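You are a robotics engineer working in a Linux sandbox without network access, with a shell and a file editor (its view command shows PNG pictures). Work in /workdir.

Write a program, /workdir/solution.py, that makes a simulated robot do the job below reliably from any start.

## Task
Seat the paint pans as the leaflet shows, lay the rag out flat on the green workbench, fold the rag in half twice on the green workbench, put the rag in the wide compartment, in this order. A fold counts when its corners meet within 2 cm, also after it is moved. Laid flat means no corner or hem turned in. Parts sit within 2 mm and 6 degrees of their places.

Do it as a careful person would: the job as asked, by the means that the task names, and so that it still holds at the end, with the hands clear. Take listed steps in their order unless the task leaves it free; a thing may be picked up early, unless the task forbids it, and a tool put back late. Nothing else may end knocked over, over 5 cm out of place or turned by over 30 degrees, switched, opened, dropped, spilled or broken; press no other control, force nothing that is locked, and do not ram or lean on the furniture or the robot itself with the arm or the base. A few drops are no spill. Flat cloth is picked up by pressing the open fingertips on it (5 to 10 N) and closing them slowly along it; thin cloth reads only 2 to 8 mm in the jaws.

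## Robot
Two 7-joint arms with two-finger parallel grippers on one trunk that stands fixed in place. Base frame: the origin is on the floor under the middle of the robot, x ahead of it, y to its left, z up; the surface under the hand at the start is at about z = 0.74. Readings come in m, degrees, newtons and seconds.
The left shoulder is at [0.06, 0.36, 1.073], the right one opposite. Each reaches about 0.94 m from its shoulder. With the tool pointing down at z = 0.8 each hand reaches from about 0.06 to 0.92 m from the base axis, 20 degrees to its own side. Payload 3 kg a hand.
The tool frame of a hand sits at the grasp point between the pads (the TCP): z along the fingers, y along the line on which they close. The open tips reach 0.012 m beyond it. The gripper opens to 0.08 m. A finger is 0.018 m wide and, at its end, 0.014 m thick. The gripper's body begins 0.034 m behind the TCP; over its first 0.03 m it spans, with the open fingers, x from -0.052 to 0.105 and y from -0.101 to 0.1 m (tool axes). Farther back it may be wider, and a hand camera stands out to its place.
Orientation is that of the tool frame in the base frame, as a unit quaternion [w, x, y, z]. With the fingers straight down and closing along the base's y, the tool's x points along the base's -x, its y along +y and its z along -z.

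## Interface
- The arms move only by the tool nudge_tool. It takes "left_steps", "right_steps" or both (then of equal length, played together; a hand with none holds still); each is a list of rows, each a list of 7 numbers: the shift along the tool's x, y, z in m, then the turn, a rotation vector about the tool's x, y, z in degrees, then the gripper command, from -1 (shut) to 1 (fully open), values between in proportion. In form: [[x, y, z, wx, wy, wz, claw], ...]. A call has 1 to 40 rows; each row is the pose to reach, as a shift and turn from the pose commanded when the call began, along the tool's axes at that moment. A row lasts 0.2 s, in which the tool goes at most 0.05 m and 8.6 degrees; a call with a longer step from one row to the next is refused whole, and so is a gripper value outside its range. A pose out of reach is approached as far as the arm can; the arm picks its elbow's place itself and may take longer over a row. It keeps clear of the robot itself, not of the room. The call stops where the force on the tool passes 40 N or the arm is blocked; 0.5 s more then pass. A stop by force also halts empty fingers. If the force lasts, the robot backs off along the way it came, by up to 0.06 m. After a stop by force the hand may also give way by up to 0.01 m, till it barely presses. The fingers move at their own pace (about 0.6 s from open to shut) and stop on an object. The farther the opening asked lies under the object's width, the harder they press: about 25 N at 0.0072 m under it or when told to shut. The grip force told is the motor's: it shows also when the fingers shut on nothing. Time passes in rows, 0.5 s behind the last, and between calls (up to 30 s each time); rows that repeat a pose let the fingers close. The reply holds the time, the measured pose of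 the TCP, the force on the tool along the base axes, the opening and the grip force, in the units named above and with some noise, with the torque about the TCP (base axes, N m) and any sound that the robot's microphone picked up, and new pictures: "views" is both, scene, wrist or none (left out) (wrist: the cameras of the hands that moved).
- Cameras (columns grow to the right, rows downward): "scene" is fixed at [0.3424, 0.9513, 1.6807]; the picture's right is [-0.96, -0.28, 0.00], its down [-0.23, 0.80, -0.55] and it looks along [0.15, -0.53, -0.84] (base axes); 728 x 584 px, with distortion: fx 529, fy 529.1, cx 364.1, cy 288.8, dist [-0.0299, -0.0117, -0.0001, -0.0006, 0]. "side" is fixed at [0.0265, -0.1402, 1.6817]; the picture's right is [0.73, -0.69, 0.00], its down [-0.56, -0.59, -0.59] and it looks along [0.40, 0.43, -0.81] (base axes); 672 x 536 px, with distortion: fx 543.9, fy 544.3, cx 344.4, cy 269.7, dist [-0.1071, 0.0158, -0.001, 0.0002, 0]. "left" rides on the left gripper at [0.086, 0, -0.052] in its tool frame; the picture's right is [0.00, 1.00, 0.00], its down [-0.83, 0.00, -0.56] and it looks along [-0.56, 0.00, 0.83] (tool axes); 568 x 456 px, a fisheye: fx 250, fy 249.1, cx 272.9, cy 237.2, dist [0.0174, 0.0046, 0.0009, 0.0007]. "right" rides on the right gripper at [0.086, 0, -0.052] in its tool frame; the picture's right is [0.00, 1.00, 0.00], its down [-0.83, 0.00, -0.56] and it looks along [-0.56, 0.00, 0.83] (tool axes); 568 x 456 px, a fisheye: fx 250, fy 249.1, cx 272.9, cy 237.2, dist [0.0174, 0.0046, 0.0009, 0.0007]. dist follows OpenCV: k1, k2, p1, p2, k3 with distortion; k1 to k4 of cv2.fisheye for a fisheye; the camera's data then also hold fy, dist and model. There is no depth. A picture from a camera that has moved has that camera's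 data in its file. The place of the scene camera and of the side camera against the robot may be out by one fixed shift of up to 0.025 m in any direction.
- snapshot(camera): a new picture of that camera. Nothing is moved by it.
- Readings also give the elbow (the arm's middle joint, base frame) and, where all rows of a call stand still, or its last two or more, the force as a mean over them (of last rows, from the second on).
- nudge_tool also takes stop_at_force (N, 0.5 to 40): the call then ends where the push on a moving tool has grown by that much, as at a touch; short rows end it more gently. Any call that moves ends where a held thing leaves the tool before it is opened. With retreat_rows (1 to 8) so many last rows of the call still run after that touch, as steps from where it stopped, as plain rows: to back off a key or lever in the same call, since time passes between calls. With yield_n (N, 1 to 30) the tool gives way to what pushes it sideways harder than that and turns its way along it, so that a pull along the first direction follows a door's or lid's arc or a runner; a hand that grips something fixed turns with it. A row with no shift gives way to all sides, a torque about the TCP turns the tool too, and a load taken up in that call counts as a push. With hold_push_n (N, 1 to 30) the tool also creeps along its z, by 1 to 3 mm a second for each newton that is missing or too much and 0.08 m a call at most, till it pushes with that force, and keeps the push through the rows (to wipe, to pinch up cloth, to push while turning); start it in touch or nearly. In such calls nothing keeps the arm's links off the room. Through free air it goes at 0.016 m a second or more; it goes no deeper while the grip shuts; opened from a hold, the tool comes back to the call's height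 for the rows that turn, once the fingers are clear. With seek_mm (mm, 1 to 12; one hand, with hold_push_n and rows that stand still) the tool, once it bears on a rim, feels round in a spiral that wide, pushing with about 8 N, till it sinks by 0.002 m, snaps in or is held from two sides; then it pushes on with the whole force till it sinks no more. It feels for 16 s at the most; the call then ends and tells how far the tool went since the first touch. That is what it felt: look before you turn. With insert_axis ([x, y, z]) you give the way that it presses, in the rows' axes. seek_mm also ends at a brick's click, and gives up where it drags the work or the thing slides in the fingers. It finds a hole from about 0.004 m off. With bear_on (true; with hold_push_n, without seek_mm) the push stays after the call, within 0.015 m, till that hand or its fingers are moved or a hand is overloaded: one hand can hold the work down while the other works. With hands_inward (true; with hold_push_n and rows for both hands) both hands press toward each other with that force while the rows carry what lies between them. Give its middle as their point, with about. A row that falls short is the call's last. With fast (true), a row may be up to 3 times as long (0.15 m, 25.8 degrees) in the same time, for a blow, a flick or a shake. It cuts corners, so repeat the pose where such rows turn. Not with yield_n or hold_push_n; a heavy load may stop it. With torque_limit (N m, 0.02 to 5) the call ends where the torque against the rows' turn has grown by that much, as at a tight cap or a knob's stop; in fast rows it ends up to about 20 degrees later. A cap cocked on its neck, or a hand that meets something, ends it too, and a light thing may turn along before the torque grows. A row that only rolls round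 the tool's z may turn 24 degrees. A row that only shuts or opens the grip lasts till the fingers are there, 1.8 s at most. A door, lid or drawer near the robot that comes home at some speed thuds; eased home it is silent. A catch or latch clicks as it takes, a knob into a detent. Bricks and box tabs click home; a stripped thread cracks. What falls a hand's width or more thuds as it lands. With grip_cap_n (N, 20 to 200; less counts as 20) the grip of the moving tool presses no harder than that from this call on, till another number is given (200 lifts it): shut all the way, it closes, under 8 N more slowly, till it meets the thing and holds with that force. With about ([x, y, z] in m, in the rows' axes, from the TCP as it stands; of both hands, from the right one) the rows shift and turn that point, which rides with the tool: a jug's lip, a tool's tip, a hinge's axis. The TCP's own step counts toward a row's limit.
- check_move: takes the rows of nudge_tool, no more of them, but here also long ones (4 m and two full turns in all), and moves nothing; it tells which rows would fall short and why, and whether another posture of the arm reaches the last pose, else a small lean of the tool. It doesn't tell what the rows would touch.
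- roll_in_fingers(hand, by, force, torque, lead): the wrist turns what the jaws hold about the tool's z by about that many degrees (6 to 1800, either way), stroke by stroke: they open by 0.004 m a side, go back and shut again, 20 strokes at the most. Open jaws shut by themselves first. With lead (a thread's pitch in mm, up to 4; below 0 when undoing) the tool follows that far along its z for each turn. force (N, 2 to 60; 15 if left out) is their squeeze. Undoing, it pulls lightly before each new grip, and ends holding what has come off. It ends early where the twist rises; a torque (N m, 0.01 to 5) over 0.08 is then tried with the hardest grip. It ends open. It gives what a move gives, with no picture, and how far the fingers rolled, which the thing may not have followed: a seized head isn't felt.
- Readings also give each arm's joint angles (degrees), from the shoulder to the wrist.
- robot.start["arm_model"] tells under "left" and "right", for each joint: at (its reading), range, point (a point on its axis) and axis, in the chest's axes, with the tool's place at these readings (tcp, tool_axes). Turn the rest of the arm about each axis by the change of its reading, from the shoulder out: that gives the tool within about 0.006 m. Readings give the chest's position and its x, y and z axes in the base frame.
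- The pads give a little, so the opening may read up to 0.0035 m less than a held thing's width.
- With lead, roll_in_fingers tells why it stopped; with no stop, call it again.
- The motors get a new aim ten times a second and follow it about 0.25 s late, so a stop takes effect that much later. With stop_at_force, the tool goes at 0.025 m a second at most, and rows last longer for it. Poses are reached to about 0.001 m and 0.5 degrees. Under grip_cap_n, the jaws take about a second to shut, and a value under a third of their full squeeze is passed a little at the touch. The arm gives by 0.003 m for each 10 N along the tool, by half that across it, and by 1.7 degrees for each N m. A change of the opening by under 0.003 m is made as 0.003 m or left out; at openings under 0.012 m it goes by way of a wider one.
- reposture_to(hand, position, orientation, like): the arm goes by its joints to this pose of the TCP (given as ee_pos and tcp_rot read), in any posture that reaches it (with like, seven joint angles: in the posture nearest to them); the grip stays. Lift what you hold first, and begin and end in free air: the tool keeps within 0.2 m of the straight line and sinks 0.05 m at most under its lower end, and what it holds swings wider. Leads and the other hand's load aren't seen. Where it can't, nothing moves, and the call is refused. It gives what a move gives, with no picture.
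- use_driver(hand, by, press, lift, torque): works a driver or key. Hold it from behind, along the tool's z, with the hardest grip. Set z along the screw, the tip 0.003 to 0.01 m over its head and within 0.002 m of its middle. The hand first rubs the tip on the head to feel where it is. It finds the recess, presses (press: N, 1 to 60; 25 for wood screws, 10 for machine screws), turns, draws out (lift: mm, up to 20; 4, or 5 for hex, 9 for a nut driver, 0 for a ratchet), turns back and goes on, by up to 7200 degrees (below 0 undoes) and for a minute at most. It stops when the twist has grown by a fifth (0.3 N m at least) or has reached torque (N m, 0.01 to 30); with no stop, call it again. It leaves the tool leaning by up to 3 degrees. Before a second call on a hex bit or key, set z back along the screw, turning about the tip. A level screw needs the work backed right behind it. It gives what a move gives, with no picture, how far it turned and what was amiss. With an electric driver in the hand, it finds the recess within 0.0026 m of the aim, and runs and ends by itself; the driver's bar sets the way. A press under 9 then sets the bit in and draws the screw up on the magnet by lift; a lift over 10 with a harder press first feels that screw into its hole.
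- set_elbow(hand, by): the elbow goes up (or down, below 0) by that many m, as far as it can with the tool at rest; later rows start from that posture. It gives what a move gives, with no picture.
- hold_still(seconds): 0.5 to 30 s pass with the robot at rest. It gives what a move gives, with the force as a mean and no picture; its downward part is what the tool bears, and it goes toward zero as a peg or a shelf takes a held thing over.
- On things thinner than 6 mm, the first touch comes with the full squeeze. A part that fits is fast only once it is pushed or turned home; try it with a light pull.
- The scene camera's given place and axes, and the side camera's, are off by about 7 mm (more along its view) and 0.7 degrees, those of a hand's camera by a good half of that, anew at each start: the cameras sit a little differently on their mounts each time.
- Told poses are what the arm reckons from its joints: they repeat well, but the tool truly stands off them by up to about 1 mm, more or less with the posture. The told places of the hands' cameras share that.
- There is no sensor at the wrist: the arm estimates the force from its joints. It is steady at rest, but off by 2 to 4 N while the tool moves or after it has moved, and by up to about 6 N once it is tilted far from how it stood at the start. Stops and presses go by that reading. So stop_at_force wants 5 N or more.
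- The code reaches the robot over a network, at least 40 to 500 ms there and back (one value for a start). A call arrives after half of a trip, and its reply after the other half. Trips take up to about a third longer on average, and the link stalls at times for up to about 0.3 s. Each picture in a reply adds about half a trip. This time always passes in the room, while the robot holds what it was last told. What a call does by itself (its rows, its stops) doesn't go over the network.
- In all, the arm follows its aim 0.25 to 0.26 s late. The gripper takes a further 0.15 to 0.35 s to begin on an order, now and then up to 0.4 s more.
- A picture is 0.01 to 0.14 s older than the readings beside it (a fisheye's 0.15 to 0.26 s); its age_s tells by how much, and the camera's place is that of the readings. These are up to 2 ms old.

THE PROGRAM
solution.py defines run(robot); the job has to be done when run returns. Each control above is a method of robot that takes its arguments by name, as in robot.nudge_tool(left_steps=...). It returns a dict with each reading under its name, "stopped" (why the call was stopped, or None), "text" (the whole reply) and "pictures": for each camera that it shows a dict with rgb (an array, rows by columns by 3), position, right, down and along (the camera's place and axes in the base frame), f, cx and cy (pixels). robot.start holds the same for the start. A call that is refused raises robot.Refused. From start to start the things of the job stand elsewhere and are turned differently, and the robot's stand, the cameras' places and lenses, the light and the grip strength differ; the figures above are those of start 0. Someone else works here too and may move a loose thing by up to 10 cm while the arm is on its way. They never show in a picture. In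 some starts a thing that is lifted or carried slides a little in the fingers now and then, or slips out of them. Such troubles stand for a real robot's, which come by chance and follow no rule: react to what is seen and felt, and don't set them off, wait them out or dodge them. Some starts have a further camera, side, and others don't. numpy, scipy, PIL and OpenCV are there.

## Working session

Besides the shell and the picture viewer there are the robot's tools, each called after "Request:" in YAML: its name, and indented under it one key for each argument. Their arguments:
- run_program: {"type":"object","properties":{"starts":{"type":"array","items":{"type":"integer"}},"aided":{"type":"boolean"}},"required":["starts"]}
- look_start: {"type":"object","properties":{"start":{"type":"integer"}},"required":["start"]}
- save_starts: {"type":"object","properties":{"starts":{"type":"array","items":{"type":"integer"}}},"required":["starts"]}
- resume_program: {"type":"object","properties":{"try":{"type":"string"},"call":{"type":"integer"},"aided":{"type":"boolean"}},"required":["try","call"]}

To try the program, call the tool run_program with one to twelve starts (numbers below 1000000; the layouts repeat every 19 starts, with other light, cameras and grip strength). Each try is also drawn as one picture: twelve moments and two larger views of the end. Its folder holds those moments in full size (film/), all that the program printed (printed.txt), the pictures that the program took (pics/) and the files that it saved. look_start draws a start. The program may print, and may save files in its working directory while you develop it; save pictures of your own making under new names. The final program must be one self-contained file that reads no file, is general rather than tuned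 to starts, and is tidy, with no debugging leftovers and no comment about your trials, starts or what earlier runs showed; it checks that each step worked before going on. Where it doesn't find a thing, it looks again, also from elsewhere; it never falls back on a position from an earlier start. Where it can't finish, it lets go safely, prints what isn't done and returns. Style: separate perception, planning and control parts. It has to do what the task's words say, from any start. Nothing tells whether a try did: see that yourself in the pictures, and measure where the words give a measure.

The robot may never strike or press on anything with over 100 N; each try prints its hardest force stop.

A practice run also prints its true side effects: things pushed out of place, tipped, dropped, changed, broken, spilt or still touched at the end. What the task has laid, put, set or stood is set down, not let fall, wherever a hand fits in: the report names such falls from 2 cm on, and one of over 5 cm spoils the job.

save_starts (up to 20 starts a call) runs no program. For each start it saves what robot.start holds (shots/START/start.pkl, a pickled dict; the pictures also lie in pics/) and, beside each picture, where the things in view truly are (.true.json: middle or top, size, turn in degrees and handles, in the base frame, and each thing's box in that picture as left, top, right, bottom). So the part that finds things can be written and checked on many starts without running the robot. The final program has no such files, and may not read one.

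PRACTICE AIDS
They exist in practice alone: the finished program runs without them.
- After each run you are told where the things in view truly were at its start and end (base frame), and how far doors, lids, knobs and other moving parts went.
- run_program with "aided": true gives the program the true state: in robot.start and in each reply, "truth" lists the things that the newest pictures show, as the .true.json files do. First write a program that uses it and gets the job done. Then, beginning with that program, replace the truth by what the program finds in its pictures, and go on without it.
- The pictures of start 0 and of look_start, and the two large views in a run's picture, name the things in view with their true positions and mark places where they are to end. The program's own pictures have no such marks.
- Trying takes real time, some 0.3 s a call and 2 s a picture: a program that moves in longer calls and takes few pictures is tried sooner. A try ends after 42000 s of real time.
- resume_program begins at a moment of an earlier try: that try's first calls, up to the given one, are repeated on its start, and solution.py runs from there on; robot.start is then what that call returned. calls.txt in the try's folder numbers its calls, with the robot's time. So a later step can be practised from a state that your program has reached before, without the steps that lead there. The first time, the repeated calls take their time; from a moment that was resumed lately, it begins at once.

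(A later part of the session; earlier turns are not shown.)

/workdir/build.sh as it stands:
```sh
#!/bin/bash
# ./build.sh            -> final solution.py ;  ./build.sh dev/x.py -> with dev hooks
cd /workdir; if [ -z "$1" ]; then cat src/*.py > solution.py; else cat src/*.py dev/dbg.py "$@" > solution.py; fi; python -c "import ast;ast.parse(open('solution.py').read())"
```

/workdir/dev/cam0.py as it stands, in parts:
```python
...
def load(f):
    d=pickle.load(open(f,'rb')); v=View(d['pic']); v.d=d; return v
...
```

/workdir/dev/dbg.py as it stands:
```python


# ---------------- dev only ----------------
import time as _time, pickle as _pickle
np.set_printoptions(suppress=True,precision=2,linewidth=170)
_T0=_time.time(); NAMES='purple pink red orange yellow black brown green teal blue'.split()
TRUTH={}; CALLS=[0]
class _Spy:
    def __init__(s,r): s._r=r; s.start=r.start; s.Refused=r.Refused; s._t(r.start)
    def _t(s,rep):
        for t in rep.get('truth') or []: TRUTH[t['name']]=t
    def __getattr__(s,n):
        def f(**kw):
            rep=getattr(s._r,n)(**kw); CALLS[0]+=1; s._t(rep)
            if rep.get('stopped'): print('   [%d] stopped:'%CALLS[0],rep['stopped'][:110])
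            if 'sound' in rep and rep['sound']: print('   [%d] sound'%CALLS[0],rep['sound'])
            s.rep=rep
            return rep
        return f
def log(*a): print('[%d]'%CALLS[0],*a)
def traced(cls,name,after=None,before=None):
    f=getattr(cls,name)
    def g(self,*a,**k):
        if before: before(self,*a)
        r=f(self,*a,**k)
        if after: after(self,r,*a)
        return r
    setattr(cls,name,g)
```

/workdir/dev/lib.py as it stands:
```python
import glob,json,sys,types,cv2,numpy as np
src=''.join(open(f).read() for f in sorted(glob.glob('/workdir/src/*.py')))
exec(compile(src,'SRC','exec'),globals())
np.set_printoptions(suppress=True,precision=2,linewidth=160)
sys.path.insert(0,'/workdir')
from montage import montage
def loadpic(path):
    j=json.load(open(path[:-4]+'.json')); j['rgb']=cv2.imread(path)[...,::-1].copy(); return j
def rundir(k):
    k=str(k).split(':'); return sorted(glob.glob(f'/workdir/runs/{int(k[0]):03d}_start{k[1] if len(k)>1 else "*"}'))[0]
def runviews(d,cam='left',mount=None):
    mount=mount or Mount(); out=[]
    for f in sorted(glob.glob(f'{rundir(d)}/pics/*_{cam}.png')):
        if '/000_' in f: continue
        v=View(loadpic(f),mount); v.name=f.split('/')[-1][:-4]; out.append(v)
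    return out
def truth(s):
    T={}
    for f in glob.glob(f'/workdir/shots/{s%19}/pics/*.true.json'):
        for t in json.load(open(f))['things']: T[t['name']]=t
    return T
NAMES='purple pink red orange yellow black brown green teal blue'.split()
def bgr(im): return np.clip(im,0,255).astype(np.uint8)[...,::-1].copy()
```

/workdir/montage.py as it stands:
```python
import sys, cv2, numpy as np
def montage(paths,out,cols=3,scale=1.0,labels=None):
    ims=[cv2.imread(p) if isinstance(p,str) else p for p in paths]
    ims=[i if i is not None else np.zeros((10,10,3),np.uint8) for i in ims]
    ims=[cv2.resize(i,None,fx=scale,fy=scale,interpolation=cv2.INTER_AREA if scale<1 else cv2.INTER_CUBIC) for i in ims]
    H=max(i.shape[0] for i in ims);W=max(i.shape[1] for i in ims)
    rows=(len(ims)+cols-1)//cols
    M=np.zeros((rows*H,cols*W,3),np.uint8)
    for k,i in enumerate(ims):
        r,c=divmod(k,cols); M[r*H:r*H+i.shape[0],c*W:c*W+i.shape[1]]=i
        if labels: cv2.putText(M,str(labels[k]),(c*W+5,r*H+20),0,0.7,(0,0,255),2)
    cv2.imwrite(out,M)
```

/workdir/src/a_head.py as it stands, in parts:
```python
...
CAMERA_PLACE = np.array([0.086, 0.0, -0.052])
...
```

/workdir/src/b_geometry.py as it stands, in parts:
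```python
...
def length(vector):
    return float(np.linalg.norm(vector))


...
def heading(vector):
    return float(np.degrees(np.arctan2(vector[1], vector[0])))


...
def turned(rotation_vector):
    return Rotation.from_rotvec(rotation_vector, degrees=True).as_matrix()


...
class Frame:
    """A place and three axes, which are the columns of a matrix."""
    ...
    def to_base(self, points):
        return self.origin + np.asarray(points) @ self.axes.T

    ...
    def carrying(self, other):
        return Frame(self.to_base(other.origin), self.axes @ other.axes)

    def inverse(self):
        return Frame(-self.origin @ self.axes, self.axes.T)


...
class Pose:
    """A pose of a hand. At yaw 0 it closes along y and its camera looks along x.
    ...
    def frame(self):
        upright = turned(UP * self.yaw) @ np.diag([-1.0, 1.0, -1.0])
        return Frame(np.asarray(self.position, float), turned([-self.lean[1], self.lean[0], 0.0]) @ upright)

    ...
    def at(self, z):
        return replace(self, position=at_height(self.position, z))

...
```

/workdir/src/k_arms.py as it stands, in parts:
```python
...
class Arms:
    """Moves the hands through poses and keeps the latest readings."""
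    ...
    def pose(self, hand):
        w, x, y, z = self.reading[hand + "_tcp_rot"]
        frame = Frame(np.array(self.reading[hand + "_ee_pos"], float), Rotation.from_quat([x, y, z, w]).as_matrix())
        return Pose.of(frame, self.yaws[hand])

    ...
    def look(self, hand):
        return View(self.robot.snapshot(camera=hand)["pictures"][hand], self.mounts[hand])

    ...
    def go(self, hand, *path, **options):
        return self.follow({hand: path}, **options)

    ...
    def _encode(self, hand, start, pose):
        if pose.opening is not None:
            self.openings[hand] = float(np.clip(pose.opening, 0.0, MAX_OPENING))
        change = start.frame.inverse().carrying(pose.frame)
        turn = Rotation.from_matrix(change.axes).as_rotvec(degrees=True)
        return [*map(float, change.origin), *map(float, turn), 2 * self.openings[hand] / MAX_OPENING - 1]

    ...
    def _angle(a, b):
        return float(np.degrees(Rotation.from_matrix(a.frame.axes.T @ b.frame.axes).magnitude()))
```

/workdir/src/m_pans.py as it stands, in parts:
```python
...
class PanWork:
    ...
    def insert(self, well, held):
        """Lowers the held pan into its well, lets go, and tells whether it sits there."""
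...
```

```bash
cd /workdir && head -50 runs/019_start1/printed.txt | cut -c1-260; python - <<'E'
import pickle,json
d=pickle.load(open('shots/1/start.pkl','rb')); print(json.dumps(d['arm_model']['left']))
E
```

```text
[11] [547.55 430.57 761.27] 0.16238309063121267 [-4.14 -2.63  2.61  0.06  0.03 -0.07]
[17] purple [ 0.73 -0.84  0.84] 1
[17] orange [ 0.88 -0.49  0.97] 0
[17] pink [ 1.7  -0.13  1.19] 23
[17] brown [0.64 0.16 1.61] 1
[17] green [ 0.06 -0.95  1.41] 1
[17] teal [ 0.08 -0.32  1.12] 1
[17] blue [-0.28  0.32  1.07] 1
[17] black [ 0.03 -1.23  1.03] 1
[17] red [-0.79 -0.88  1.84] 1
[17] yellow [ 1.36 -0.88 -1.59] 3
[20]   err [-0.6  -0.13  0.87] 0.19 [0.3, 0.7, -0.1] 0.0561
[21]   err [ 0.4  -0.13  0.07] 0.34 [0.2, 0.1, 1.1] 0.0561
[22]   err [-0.2 -0.1 -0.2] 0.00 [0.2, 0.0, 0.9] 0.0451
[25] held [0.31 0.   2.87] -> (array([0.81, 0.53, 3.24]), array([ 0.54, -0.23,  0.12])) w 0.0451 36.4 tray (array([-0.31, -0.24, -0.41]), 0.15)
[26]   err [-0.57  0.72  0.42] 0.28 [0.1, 1.9, -1.7] 0.0451
[27]   err [-0.27 -0.38  0.32] 0.28 [-1.1, 2.5, -1.0] 0.0451
[28]   err [ 0.63  0.12 -0.68] 0.51 [-0.2, 1.7, 0.3] 0.0451
[29]   err [-0.17 -0.38  0.42] 0.25 [-0.7, 0.7, -0.1] 0.0451
[30]   err [0.23 0.82 0.34] 0.31 [-0.5, 1.3, 1.3] 0.0451
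[31]   err [-0.1  0.  -0.1] 0.11 [-0.4, 0.9, 1.0] 0.0531
[34] seated purple True (array([-0.12,  0.36,  0.56]), 0.2) [0.632, 0.363, 0.762]
[34] t 53.9 42.51008176803589
The pan for well 2 is not seated yet.
[48] t 67.9 55.17041087150574
   [51] stopped: stopped in row 2 (left hand): the arm was blocked (arm near the robot's body); the commanded pose is now the m
   [53] stopped: stopped in row 2 (left hand): the arm was blocked (arm near the robot's body); the commanded pose is now the m
   [55] stopped: stopped in row 2 (left hand): the arm was blocked (arm near the robot's body); the commanded pose is now the m
   [57] stopped: stopped in row 2 (left hand): the arm was blocked (arm near the robot's body); the commanded pose is now the m
   [59] stopped: stopped in row 2 (left hand): the arm was blocked (arm near the robot's body); the commanded pose is now the m
   [61] stopped: stopped in row 2 (left hand): the arm was blocked (arm near the robot's body); the commanded pose is now the m
   [63] stopped: stopped in row 2 (left hand): the arm was blocked (arm near the robot's body); the commanded pose is now the m
   [65] stopped: stopped in row 2 (left hand): the arm was blocked (arm near the robot's body); the commanded pose is now the m
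   [67] stopped: stopped in row 2 (left hand): the arm was blocked (arm near the robot's body); the commanded pose is now the m
The pan for well 3 is not seated yet.
[68] t 103.4 80.39022135734558
taken clock: 103.4
left_ee_pos: [0.3675, 0.4197, 0.8274]
left_tcp_rot: [0.097, 0.05, 0.994, 0.012]
left_ft_force: [-1.3, -0.7, -0.1]
left_ft_torque: [0.09, -0.17, -0.09]
left_gripper_width: 0.0561
left_grip_force: 0.0
left_joint angles: [-67.3, 2.9, 37.0, 168.5, -74.7, -3.3, 38.6]
left_elbow: [0.1371, 0.416, 1.3851]
right_ee_pos: [0.45, -0.1002, 1.0204]
right_tcp_rot: [0.001, 0.0, 1.0, 0.001]
right_ft_force: [-0.7, -1.7, -1.1]
right_ft_torque: [0.15, -0.07, 0.09]
right_gripper_width: 0.08
{"at": [-32.76, -30.58, -0.71, 152.6, -0.48, 58.01, -33.07], "range": [[-164.0, 164.0], [-99.0, 99.0], [-164.0, 164.0], [6.0, 174.0], [-164.0, 164.0], [-33.0, 179.0], [-209.0, 119.0]], "point": [[0.06, 0.36, 0.0], [0.06, 0.36, 0.0], [-0.0752, 0.273, 0.272], [-0.016, 0.3123, 0.314], [0.2929, 0.5147, 0.1803], [0.2929, 0.5147, 0.1803], [0.3665, 0.5629, 0.0733]], "axis": [[0.0, 0.0, -1.0], [-0.5412, 0.8409, 0.0], [0.4278, 0.2753, -0.8609], [-0.5501, 0.8351, -0.0063], [-0.7099, -0.4636, 0.5303], [-0.5464, 0.8376, 0.0009], [0.0009, -0.0004, 1.0]], "slides": [false, false, false, false, false, false, false], "tcp": [0.3664, 0.5629, -0.0267], "tool_axes": [[-1.0, -0.0008, 0.0009], [-0.0008, 1.0, 0.0004], [-0.0009, 0.0004, -1.0]]}
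```

View /workdir/runs/019_start1/film.png

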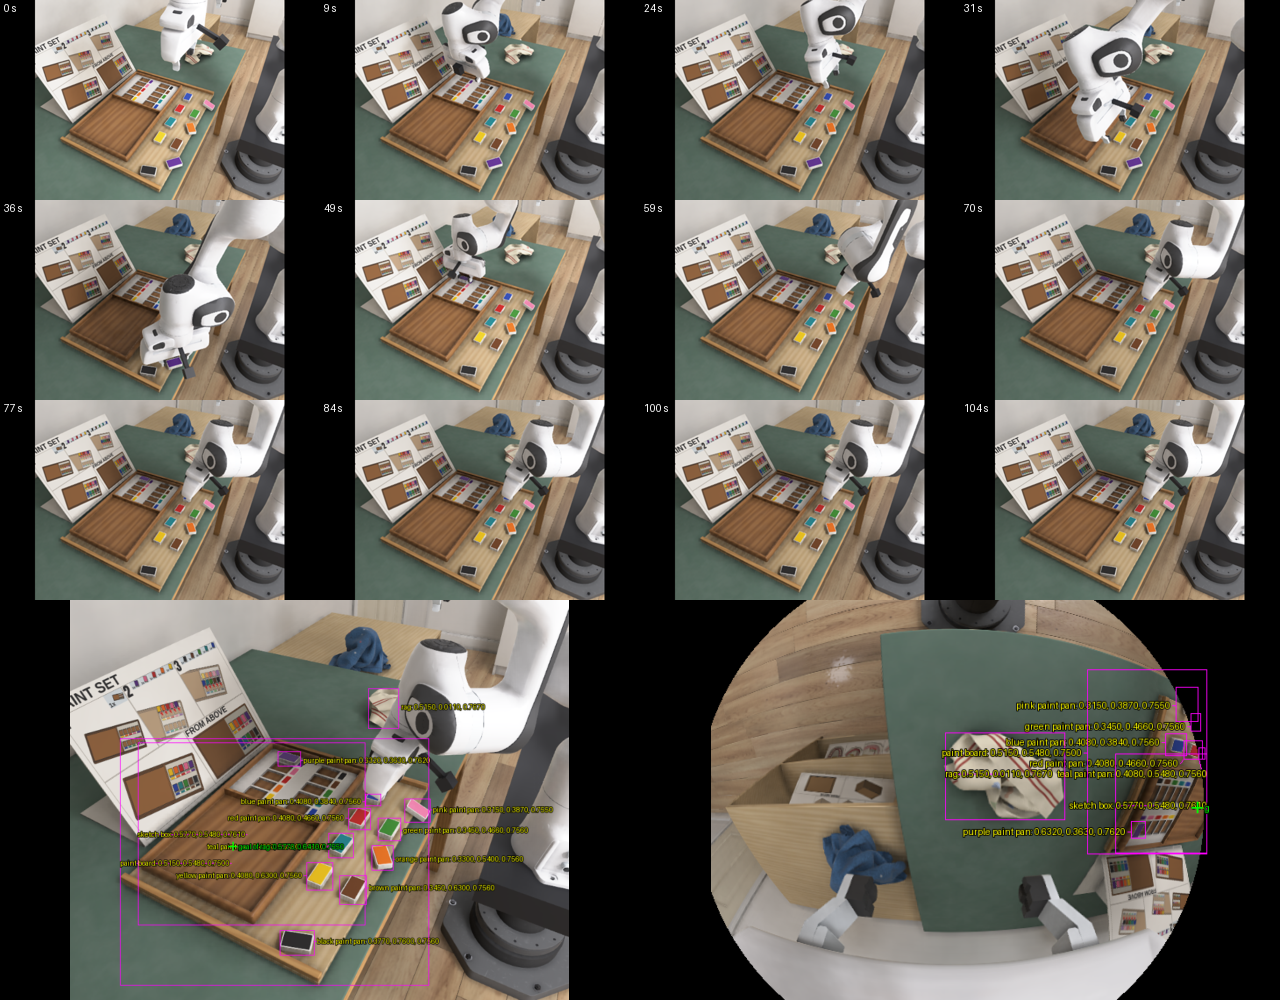

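```bash
cd /workdir && cat > dev/p2.py <<'E'
def run(robot):
    robot=_Spy(robot); arms=Arms(robot); h='left'; arms.yaws[h]=-90
    arms.go(h,Pose(np.array([.45,.45,.85]),-20.,opening=.056)); log(arms.reading['left_joint angles'])
    def check(*path):
        st=arms.pose(h); rows=[arms._encode(h,st,p) for p in path]
        r=robot.check_move(left_steps=rows); return r
    first=True
    def sweep():
      nonlocal first
      for xy in [(.315,.387),(.258,.408),(.295,.334),(.258,.53)]:
        for yaw in (-90,0,60):
            p=Pose(np.array([*xy,.766]),yaw)
            r=check(p.at(.825),p)
            if first: print(r.keys()); first=False
            print(xy,yaw,r['text'][:330].replace('\n',' | '))
    sweep()
    arms.reading=robot.set_elbow(hand=h,by=-.25); log(arms.reading['left_joint angles'],arms.reading['left_elbow'],arms.reading['clock'])
    sweep()
E
./build.sh dev/p2.py
```

```text
(no output)
```

Request:
resume_program:
  try: "019_start1"
  call: 34

```text
start 1: the program ran to its end; ended at 63 s after 26 calls; force stops 0; side effects: none; picture: runs/020_start1/film.png
truly, at the start (base frame, m): yellow paint pan middle [0.408, 0.63, 0.756], turned 1.0 degrees; orange paint pan middle [0.33, 0.54, 0.756], turned 36.0 degrees; red paint pan middle [0.408, 0.466, 0.756], turned 0.0 degrees; pink paint pan middle [0.315, 0.387, 0.755], turned 90.0 degrees; purple paint pan middle [0.321, 0.699, 0.756], turned -43.0 degrees; blue paint pan middle [0.408, 0.384, 0.756], turned 3.0 degrees; teal paint pan middle [0.408, 0.548, 0.756], turned -3.0 degrees; green paint pan middle [0.345, 0.466, 0.756], turned -1.0 degrees; brown paint pan middle [0.345, 0.63, 0.756], turned 0.0 degrees; black paint pan middle [0.377, 0.76,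 0.756], turned 108.0 degrees; rag middle [0.515, 0.011, 0.767], its own corners [[0.563, 0.024, 0.741], [0.497, 0.104, 0.741], [0.566, 0.063, 0.797], [0.497, -0.11, 0.741]], 21% lying open; green workbench top [0.707, 0.518, 0.74], turned 90.0 degrees; wide compartment top [0.577, 0.641, 0.755], turned 90.0 degrees; paint board middle [0.515, 0.548, 0.75], turned -90.0 degrees; sketch box middle [0.577, 0.548, 0.761], turned -90.0 degrees
truly, at the end (base frame, m): yellow paint pan middle [0.408, 0.63, 0.756], turned 1.0 degrees; orange paint pan middle [0.33, 0.54, 0.756], turned 36.0 degrees; red paint pan middle [0.408, 0.466, 0.756], turned 0.0 degrees; pink paint pan middle [0.315, 0.387, 0.755], turned 90.0 degrees; purple paint pan middle [0.632, 0.363, 0.762], turned -90.0 degrees; blue paint pan middle [0.408, 0.384, 0.756], turned 3.0 degrees; teal paint pan middle [0.408, 0.548, 0.756], turned -3.0 degrees; green paint pan middle [0.345, 0.466, 0.756], turned -1.0 degrees; brown paint pan middle [0.345, 0.63, 0.756], turned 0.0 degrees; black paint pan middle [0.377, 0.76, 0.756], turned 108.0 degrees; rag middle [0.515, 0.011, 0.767], its own corners [[0.563, 0.024, 0.741], [0.497, 0.104, 0.741], [0.566, 0.063, 0.797], [0.497, -0.11, 0.741]], 21% lying open; green workbench top [0.707, 0.518, 0.74], turned 90.0 degrees; wide compartment top [0.577, 0.641, 0.755], turned 90.0 degrees; paint board middle [0.515, 0.548, 0.75], turned -90.0 degrees; sketch box middle [0.577, 0.548, 0.761], turned -90.0 degrees; paint leaflet middle [0.828, 0.502, 0.873], turned -92.0 degrees
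0.408) 0 left hand would fall short: row 1, 2 (row 1: joint 4 at its end (1 is at the shoulder); short by 0.054 m and 5.0 degrees; another posture of the arm reaches the last pose)
(0.258, 0.408) 60 left hand would fall short: row 1, 2 (row 1: joint 4 at its end (1 is at the shoulder); short by 0.051 m and 20.0 degrees; another posture of the arm reaches the last pose)
(0.295, 0.334) -90 left hand would fall short: row 1 (row 1: joint 4 at its end (1 is at the shoulder); short by 0.021 m and 7.0 degrees; another posture of the arm reaches the last pose)
(0.295, 0.334) 0 left hand would fall short: row 1 (row 1: joint 4 at its end (1 is at the shoulder); short by 0.023 m and 2.0 degrees; another posture of the arm reaches the last pose)
(0.295, 0.334) 60 left hand would fall short: row 1 (row 1: joint 4 at its end (1 is at the shoulder); short by 0.021 m and 8.0 degrees; another posture of the arm reaches the last pose)
(0.258, 0.53) -90 every row is in reach
(0.258, 0.53) 0 every row is in reach
(0.258, 0.53) 60 every row is in reach
[14] [-107.5, 60.2, 84.3, 149.4, -78.4, 61.7, 17.2] [0.055, 0.6501, 1.2229] 61.3
(0.315, 0.387) -90 every row is in reach
(0.315, 0.387) 0 every row is in reach
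(0.315, 0.387) 60 every row is in reach
(0.258, 0.408) -90 left hand would fall short: row 1, 2 (row 1: joint 4 at its end (1 is at the shoulder); short by 0.052 m and 18.0 degrees; another posture of the arm reaches the last pose)
(0.258, 0.408) 0 left hand would fall short: row 1, 2 (row 1: joint 4 at its end (1 is at the shoulder); short by 0.054 m and 5.0 degrees; another posture of the arm reaches the last pose)
(0.258, 0.408) 60 left hand would fall short: row 1, 2 (row 1: joint 4 at its end (1 is at the shoulder); short by 0.051 m and 21.0 degrees; another posture of the arm reaches the last pose)
(0.295, 0.334) -90 left hand would fall short: row 1 (row 1: joint 4 at its end (1 is at the shoulder); short by 0.021 m and 7.0 degrees; another posture of the arm reaches the last pose)
(0.295, 0.334) 0 left hand would fall short: row 1 (row 1: joint 4 at its end (1 is at the shoulder); short by 0.022 m and 2.0 degrees; another posture of the arm reaches the last pose)
(0.295, 0.334) 60 left hand would fall short: row 1 (row 1: joint 4 at its end (1 is at the shoulder); short by 0.02 m and 8.0 degrees; another posture of the arm reaches the last pose)
(0.258, 0.53) -90 every row is in reach
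(0.258, 0.53) 0 every row is in reach
(0.258, 0.53) 60 every row is in reach
```

```bash
cd /workdir && head -14 runs/020_start1/printed.txt | cut -c1-220; cat > /tmp/t.py <<'E'
import sys,time,pickle; sys.path.insert(0,'dev')
from lib import *
d=pickle.load(open('shots/1/start.pkl','rb')); M=d['arm_model']['left']; C=np.array(d['chest position'])
at=np.array(M['at']); P=np.array(M['point']); A=np.array(M['axis']); lim=np.array(M['range'])
def fk(q):
    R=np.eye(3); t=np.zeros(3); pts=[]
    for i in range(7):
        pts.append(R@P[i]+t+C)
        Ri=turned(A[i]*(q[i]-at[i])); t=t+R@(P[i]-Ri@P[i]); R=R@Ri
    return Frame(R@M['tcp']+t+C,R@np.array(M['tool_axes']).T),np.array(pts)
print(fk([-67.3, 2.9, 37.0, 168.5, -74.7, -3.3, 38.6])[0].origin)
def ik(f,q0,w=1e-5,fix=None):
    def r(q):
        g=fk(q)[0]; return np.r_[g.origin-f.origin,.2*Rotation.from_matrix(g.axes.T@f.axes).as_rotvec(),w*.01*(q-q0),[] if fix is None else [.01*(q[fix[0]]-fix[1])]]
    s=least_squares(r,np.clip(q0,lim[:,0]+6,lim[:,1]-6),bounds=(lim[:,0]+5,lim[:,1]-5),max_nfev=60); return s.x,length(s.fun[:6])
rng=np.random.default_rng(0)
f=Pose(np.array([.258,.408,.79]),0.).frame
for j5 in range(-150,151,30):
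    out=[]
    for k in range(14):
        q0=rng.uniform(lim[:,0],lim[:,1]); q0[3]=150
        q,e=ik(f,q0,fix=(4,j5))
        if e<5e-4 and abs(q[4]-j5)<1 and not any(length(q-o)<10 for o in out): out.append(q); print(q.round(),fk(q)[1][3].round(2),fk(q)[1][4].round(2))
E
python /tmp/t.py
```

```text
[1] [-35.6, 2.7, 21.9, 156.5, -2.1, 20.8, -31.8]
dict_keys(['stopped', 'text', 'every row is in reach', 'pictures'])
(0.315, 0.387) -90 every row is in reach
(0.315, 0.387) 0 every row is in reach
(0.315, 0.387) 60 every row is in reach
(0.258, 0.408) -90 left hand would fall short: row 1, 2 (row 1: joint 4 at its end (1 is at the shoulder); short by 0.052 m and 19.0 degrees; another posture of the arm reaches the last pose)
(0.258, 0.408) 0 left hand would fall short: row 1, 2 (row 1: joint 4 at its end (1 is at the shoulder); short by 0.054 m and 5.0 degrees; another posture of the arm reaches the last pose)
(0.258, 0.408) 60 left hand would fall short: row 1, 2 (row 1: joint 4 at its end (1 is at the shoulder); short by 0.051 m and 20.0 degrees; another posture of the arm reaches the last pose)
(0.295, 0.334) -90 left hand would fall short: row 1 (row 1: joint 4 at its end (1 is at the shoulder); short by 0.021 m and 7.0 degrees; another posture of the arm reaches the last pose)
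(0.295, 0.334) 0 left hand would fall short: row 1 (row 1: joint 4 at its end (1 is at the shoulder); short by 0.023 m and 2.0 degrees; another posture of the arm reaches the last pose)
(0.295, 0.334) 60 left hand would fall short: row 1 (row 1: joint 4 at its end (1 is at the shoulder); short by 0.021 m and 8.0 degrees; another posture of the arm reaches the last pose)
(0.258, 0.53) -90 every row is in reach
(0.258, 0.53) 0 every row is in reach
(0.258, 0.53) 60 every row is in reach
[0.37 0.42 0.83]
[   7.   11.  -40.  168. -120.   -8.   87.] [0.19 0.4  1.37] [0.25 0.5  1.  ]
[ -34.   11.   40.  168.  120.   -8. -115.] [0.19 0.38 1.37] [0.3  0.33 1.  ]
[ -24.   12.   21.  161.  150.   -9. -153.] [0.2  0.39 1.37] [0.34 0.37 1.  ]
```

```bash
cd /workdir && cat >> /tmp/t.py <<'E'
print('normal')
for x in (.33,.345,.36,.375,.39,.41):
    print(x,[ik(Pose(np.array([x,.36,z]),0.).frame,np.array([0,5,0,160,0,20,0.]),fix=(4,0))[0].round().tolist() for z in (.766,.826)])
print('flipped')
for x in (.25,.28,.31,.34,.37):
    print(x,[ik(Pose(np.array([x,.36,z]),0.).frame,np.array([0,5,0,160,145,-10,-145.]),fix=(4,145))[0].round().tolist() for z in (.766,.88)])
E
sed -i 's/^for j5 in range(-150,151,30):/for j5 in []:/' /tmp/t.py; python /tmp/t.py
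cat > dev/p2.py <<'E'
def run(robot):
    robot=_Spy(robot); arms=Arms(robot); h='left'
    def rep(p,like):
        x,y,z,w=Rotation.from_matrix(p.frame.axes).as_quat()
        try:
            arms.reading=robot.reposture_to(hand=h,position=list(map(float,p.position)),orientation=[float(v) for v in (w,x,y,z)],like=like); arms.yaws[h]=p.yaw
        except robot.Refused as e: print('refused',e)
        st(p,'rep')
    def st(p,tag): log(tag,arms.reading['clock'],arms.reading['left_joint angles'],(arms.pose(h).position-p.position)*1e3,round(arms._angle(arms.pose(h),p),1))
    def go(p): arms.go(h,p,rest=1); st(p,'  go')
    stage=Pose(np.array([.44,.48,.92]),-20.,opening=.056); go(stage); normal=arms.reading['left_joint angles']
    for xy,yaw in [((.258,.408),0.),((.258,.408),-90.),((.295,.334),60.),((.335,.40),-30.)]:
        p=Pose(np.array([*xy,.88]),yaw); az=heading(np.array(xy)-[.06,.36]); s=1 if yaw-az>-30 else -1
        rep(p,[-az,15,0,158,150*s,-12,yaw-az-150*s])
        go(p.at(.82)); go(p.at(.785)); go(replace(p.at(.785),yaw=yaw+8,lean=(-8,0))); go(p.at(.88))
        rep(stage,normal)
E
./build.sh dev/p2.py
```

```text
[0.37 0.42 0.83]
normal
0.33 [[0.0, 14.0, -0.0, 169.0, 0.0, 2.0, -0.0], [-0.0, -3.0, 0.0, 169.0, 0.0, 22.0, -0.0]]
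0.345 [[0.0, 14.0, -0.0, 169.0, 0.0, -0.0, -0.0], [-0.0, -2.0, 0.0, 169.0, 0.0, 19.0, -0.0]]
0.36 [[0.0, 14.0, -0.0, 169.0, 0.0, -2.0, -0.0], [-0.0, -2.0, 0.0, 169.0, 0.0, 17.0, -0.0]]
0.375 [[0.0, 14.0, -0.0, 168.0, 0.0, -2.0, 0.0], [-0.0, -2.0, 0.0, 169.0, 0.0, 14.0, -0.0]]
0.39 [[0.0, 15.0, -0.0, 165.0, 0.0, -0.0, 0.0], [-0.0, -1.0, 0.0, 168.0, 0.0, 13.0, -0.0]]
0.41 [[0.0, 16.0, -0.0, 162.0, 0.0, 2.0, 0.0], [0.0, 2.0, -0.0, 165.0, -0.0, 14.0, 0.0]]
flipped
0.25 [[12.0, 16.0, 3.0, 163.0, 145.0, -2.0, -130.0], [68.0, -19.0, -54.0, 167.0, 145.0, -28.0, -133.0]]
0.28 [[2.0, 18.0, 10.0, 158.0, 145.0, -6.0, -133.0], [79.0, -17.0, -67.0, 162.0, 145.0, -28.0, -136.0]]
0.31 [[-5.0, 21.0, 16.0, 152.0, 145.0, -9.0, -136.0], [91.0, -15.0, -80.0, 157.0, 145.0, -28.0, -137.0]]
0.34 [[-10.0, 24.0, 19.0, 147.0, 145.0, -13.0, -138.0], [-76.0, 15.0, 86.0, 152.0, 145.0, -28.0, -139.0]]
0.37 [[-14.0, 27.0, 22.0, 141.0, 145.0, -17.0, -140.0], [-64.0, 15.0, 74.0, 147.0, 145.0, -28.0, -140.0]]
```

Request:
run_program:
  starts: [3]

```text
start 3: the program ran to its end; ended at 60 s after 25 calls; force stops 0; side effects: none; picture: runs/021_start3/film.png
truly, at the start (base frame, m): yellow paint pan middle [0.358, 0.63, 0.756], turned 1.0 degrees; orange paint pan middle [0.261, 0.528, 0.754], turned 137.0 degrees; red paint pan middle [0.358, 0.466, 0.756], turned 0.0 degrees; pink paint pan middle [0.258, 0.408, 0.751], turned -179.0 degrees; purple paint pan middle [0.279, 0.675, 0.756], turned 11.0 degrees; blue paint pan middle [0.319, 0.38, 0.756], turned -174.0 degrees; teal paint pan middle [0.346, 0.535, 0.756], turned 19.0 degrees; green paint pan middle [0.295, 0.466, 0.756], turned -1.0 degrees; brown paint pan middle [0.284, 0.591, 0.756], turned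 123.0 degrees; black paint pan middle [0.37, 0.746, 0.756], turned -3.0 degrees; rag middle [0.409, 0.065, 0.765], its own corners [[0.459, 0.087, 0.744], [0.407, 0.179, 0.741], [0.473, 0.113, 0.772], [0.418, -0.047, 0.741]], 20% lying open; green workbench top [0.657, 0.518, 0.74], turned 90.0 degrees; wide compartment top [0.527, 0.641, 0.755], turned 90.0 degrees; paint board middle [0.465, 0.548, 0.75], turned -90.0 degrees; sketch box middle [0.527, 0.548, 0.761], turned -90.0 degrees; blue t-shirt middle [0.715, -0.329, 0.735], its own corners (two of the hem, then the upper outer ends) [[0.72, -0.248, 0.702], [0.738, -0.324, 0.701], [0.617, -0.345, 0.701], [0.788, -0.268, 0.703]], the middle of its top edge [0.662, -0.421, 0.702], 17% lying open
truly, at the end (base frame, m): yellow paint pan middle [0.358, 0.63, 0.756], turned 1.0 degrees; orange paint pan middle [0.261, 0.528, 0.754], turned 137.0 degrees; red paint pan middle [0.358, 0.466, 0.756], turned 0.0 degrees; pink paint pan middle [0.258, 0.408, 0.751], turned -179.0 degrees; purple paint pan middle [0.279, 0.675, 0.756], turned 11.0 degrees; blue paint pan middle [0.354, 0.342, 0.756], turned -174.0 degrees; teal paint pan middle [0.346, 0.535, 0.756], turned 19.0 degrees; green paint pan middle [0.295, 0.466, 0.756], turned -1.0 degrees; brown paint pan middle [0.284, 0.591, 0.756], turned 123.0 degrees; black paint pan middle [0.37, 0.746, 0.756], turned -3.0 degrees; rag middle [0.409, 0.065, 0.765], its own corners [[0.459, 0.087, 0.744], [0.407, 0.179, 0.741], [0.473, 0.113, 0.772], [0.418, -0.047, 0.741]], 20% lying open; green workbench top [0.657, 0.518, 0.74], turned 90.0 degrees; wide compartment top [0.527, 0.641, 0.755], turned 90.0 degrees; paint board middle [0.465, 0.548, 0.75], turned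 -90.0 degrees; sketch box middle [0.527, 0.548, 0.761], turned -90.0 degrees; paint leaflet middle [0.794, 0.433, 0.873], turned -87.0 degrees
[1]   go 1.6 [10.3, -11.4, -29.4, 155.8, -9.6, 34.4, -30.5] [-0.6  0.1 -0.1] 0.3
[2] rep 6.6 [40.7, -10.1, -47.7, 160.9, 163.2, -26.7, -171.5] [-0.3 -0.2 -0.2] 0.2
[3]   go 8.6 [113.5, -9.8, -115.0, 162.7, 145.4, -15.8, -148.2] [ 0.2 -0.1  0.4] 0.0
[4]   go 10.1 [157.5, -11.0, -151.3, 167.1, 121.4, -6.2, -115.7] [ 0.  -0.2  0.4] 0.2
[5]   go 11.4 [162.3, -10.0, -162.9, 164.2, 143.4, -3.7, -140.5] [0.2 0.8 1.8] 6.2
[6]   go 13.8 [50.7, -13.0, -54.9, 161.7, 156.2, -27.7, -162.4] [ 0.  -0.5 -0.1] 0.4
[7] rep 18.5 [7.9, -11.0, -26.9, 155.6, -8.6, 34.7, -31.5] [-0.2  0.4 -0.1] 0.2
[8] rep 23.0 [-68.4, -9.8, 48.0, 160.8, -163.3, -27.0, 54.3] [-0.6  0.2 -0.1] 0.3
[9]   go 24.9 [-140.5, -9.9, 115.5, 162.5, -146.1, -15.6, 32.4] [ 0.5 -0.3  0. ] 0.3
[10]   go 26.1 [-164.8, -11.3, 134.0, 165.7, -128.1, -10.1, 8.3] [ 0.   0.4 10.5] 0.2
[11]   go 27.0 [-164.9, -11.3, 134.0, 165.7, -128.0, -10.1, 8.2] [-0.1  0.4 10.5] 11.3
[12]   go 28.9 [-83.8, -15.7, 59.2, 162.4, -150.9, -28.6, 38.6] [ 0.5  0.4 -0.2] 0.4
[13] rep 33.1 [8.1, -11.1, -26.9, 155.7, -9.2, 34.5, -30.7] [ 0.4 -0.4  0.4] 0.3
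[14] rep 37.6 [96.1, -19.3, -77.7, 157.6, 142.8, -32.2, -68.3] [-0.2  0.2  0.2] 0.1
[15]   go 38.8 [131.1, -17.3, -111.2, 159.7, 130.0, -21.1, -53.0] [ 0.  -0.4 -0.5] 0.2
[16]   go 40.0 [155.7, -16.9, -132.5, 163.2, 112.2, -13.3, -30.8] [-0.2  0.2  0.8] 0.2
[17]   go 41.4 [129.4, -31.7, -110.3, 173.5, 72.3, -32.5, 9.3] [1.9 0.1 0. ] 4.2
[18]   go 43.0 [96.6, -20.4, -77.2, 158.4, 140.2, -32.7, -64.8] [-0.8 -0.2 -0.4] 0.4
[19] rep 47.4 [11.4, -11.5, -30.5, 155.7, -10.5, 34.7, -30.0] [-0.2  0.1  0.5] 0.1
refused it found no way there; nothing moved
[19] rep 47.4 [11.4, -11.5, -30.5, 155.7, -10.5, 34.7, -30.0] [104.8  80.1  40.5] 10.0
[20]   go 51.7 [-76.1, -18.4, 87.7, 171.5, 63.7, 20.7, -80.6] [ 0.3 -0.6 -0.2] 0.3
[21]   go 53.0 [-107.5, -20.3, 121.5, 166.5, 81.9, 17.2, -96.0] [ 0.1  0.5 -0.3] 0.3
[22]   go 54.3 [-108.3, -20.8, 123.3, 165.1, 107.8, 15.7, -111.5] [0.3 0.  0.2] 0.2
[23]   go 56.6 [-56.0, -41.6, 66.3, 173.3, 59.7, 44.8, -76.9] [-0.9 -0.2  0.3] 0.3
[24] rep 60.1 [8.4, -11.0, -27.3, 155.6, -8.9, 34.7, -31.3] [-0.2  0.5 -0.2] 0.3
```

```bash
cd /workdir
cat > dev/p2.py <<'E'
def run(robot):
    robot=_Spy(robot); arms=Arms(robot); h='left'
    def st(p,tag): log(tag,arms.reading['clock'],arms.reading['left_joint angles'],(arms.pose(h).position-p.position)*1e3,round(arms._angle(arms.pose(h),p),1))
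    p=Pose(np.array([.48,.50,.92]),0.)
    x,y,z,w=Rotation.from_matrix(p.frame.axes).as_quat()
    try: arms.reading=robot.reposture_to(hand=h,position=list(map(float,p.position)),orientation=[float(v) for v in (w,x,y,z)],like=[-20,0,0,150,0,30,-20])
    except robot.Refused as e: print(e)
    st(p,'rep')
    p=Pose(np.array([.60,.43,.81]),-90.); arms.go(h,p,rest=2); st(p,'go')
    def e(tag):
        f=p.frame.inverse().carrying(arms.pose(h).frame); log(tag,(arms.pose(h).position-p.position)*1e3,Rotation.from_matrix(f.axes).as_rotvec(degrees=True))
    for k in range(4): arms.reading=robot.hold_still(seconds=.5); e('still')
    for k in range(5): arms.reading=robot.nudge_tool(left_steps=[[0,0,0,0,0,0,.4]]); e('null')
    for k in range(3):
        arms.reading=robot.nudge_tool(left_steps=[[0,0,.004,0,0,0,.4],[0,0,0,0,0,0,.4],[0,0,0,0,0,0,.4]]); e('updown')
        v=arms.look(h); print('   cam',(v.told.origin-p.frame.to_base(CAMERA_PLACE))*1e3)
        arms.reading=robot.hold_still(seconds=.5); e('still')
E
./build.sh dev/p2.py
```

```text
(no output)
```

Request:
resume_program:
  try: "019_start1"
  call: 52

```text
start 1: the program ran to its end; ended at 97 s after 20 calls; force stops 0; side effects: none; picture: runs/022_start1/film.png
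truly, at the start (base frame, m): yellow paint pan middle [0.408, 0.63, 0.756], turned 1.0 degrees; orange paint pan middle [0.33, 0.54, 0.756], turned 36.0 degrees; red paint pan middle [0.408, 0.466, 0.756], turned 0.0 degrees; pink paint pan middle [0.315, 0.387, 0.755], turned 90.0 degrees; purple paint pan middle [0.321, 0.699, 0.756], turned -43.0 degrees; blue paint pan middle [0.408, 0.384, 0.756], turned 3.0 degrees; teal paint pan middle [0.408, 0.548, 0.756], turned -3.0 degrees; green paint pan middle [0.345, 0.466, 0.756], turned -1.0 degrees; brown paint pan middle [0.345, 0.63, 0.756], turned 0.0 degrees; black paint pan middle [0.377, 0.76, 0.756], turned 108.0 degrees; rag middle [0.515, 0.011, 0.767], its own corners [[0.563, 0.024, 0.741], [0.497, 0.104, 0.741], [0.566, 0.063, 0.797], [0.497, -0.11, 0.741]], 21% lying open; green workbench top [0.707, 0.518, 0.74], turned 90.0 degrees; wide compartment top [0.577, 0.641, 0.755], turned 90.0 degrees; paint board middle [0.515, 0.548, 0.75], turned -90.0 degrees; sketch box middle [0.577, 0.548, 0.761], turned -90.0 degrees
truly, at the end (base frame, m): yellow paint pan middle [0.408, 0.63, 0.756], turned 1.0 degrees; orange paint pan middle [0.33, 0.54, 0.756], turned 36.0 degrees; red paint pan middle [0.408, 0.466, 0.756], turned 0.0 degrees; pink paint pan middle [0.315, 0.387, 0.755], turned 90.0 degrees; purple paint pan middle [0.632, 0.363, 0.762], turned -90.0 degrees; blue paint pan middle [0.408, 0.384, 0.756], turned 3.0 degrees; teal paint pan middle [0.408, 0.548, 0.756], turned -3.0 degrees; green paint pan middle [0.345, 0.466, 0.756], turned -1.0 degrees; brown paint pan middle [0.345, 0.63, 0.756], turned 0.0 degrees; black paint pan middle [0.377, 0.76, 0.756], turned 108.0 degrees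; rag middle [0.515, 0.011, 0.767], its own corners [[0.563, 0.024, 0.741], [0.497, 0.104, 0.741], [0.566, 0.063, 0.797], [0.497, -0.11, 0.741]], 21% lying open; green workbench top [0.707, 0.518, 0.74], turned 90.0 degrees; wide compartment top [0.577, 0.641, 0.755], turned 90.0 degrees; sketch box middle [0.577, 0.548, 0.761], turned -90.0 degrees; paint board middle [0.515, 0.548, 0.75], turned -90.0 degrees; paint leaflet middle [0.828, 0.502, 0.873], turned -92.0 degrees
[1] rep 76.2 [-23.4, -3.1, 5.0, 147.9, 0.4, 35.2, -18.6] [-0.1  0.1  0.1] 0.2
[2] go 79.6 [-19.2, 26.0, 11.0, 127.6, -10.4, 27.6, -90.1] [-0.3 -0.6  0.2] 0.3
[3] still [-0.3 -0.5  0.3] [ 0.24 -0.08  0.  ]
[4] still [-0.3 -0.5  0.2] [ 0.24 -0.08  0.  ]
[5] still [-0.3 -0.5  0.2] [ 0.24 -0.08  0.  ]
[6] still [-0.3 -0.5  0.2] [ 0.24 -0.08  0.  ]
[7] null [-0.3 -0.5  0.2] [ 0.24 -0.08  0.  ]
[8] null [-0.3 -0.5  0.2] [ 0.24 -0.08  0.  ]
[9] null [-0.3 -0.5  0.3] [ 0.24 -0.08  0.  ]
[10] null [-0.3 -0.5  0.3] [ 0.24 -0.08  0.  ]
[11] null [-0.3 -0.5  0.3] [ 0.24 -0.08  0.  ]
[12] updown [-0.2 -0.6  0.2] [ 0.24 -0.08  0.  ]
   cam [ 0.6 -0.6 -0.7]
[14] still [-0.2 -0.6  0.2] [ 0.24 -0.08  0.  ]
[15] updown [-0.2 -0.6 -0.2] [ 0.24 -0.08  0.  ]
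   cam [ 0.5 -0.6 -1.1]
[17] still [-0.2 -0.6 -0.2] [ 0.24 -0.08  0.  ]
[18] updown [-0.2 -0.6 -0.2] [ 0.24 -0.08  0.  ]
   cam [ 0.5 -0.6 -1. ]
[20] still [-0.2 -0.7 -0.1] [ 0.24 -0.08  0.  ]
```

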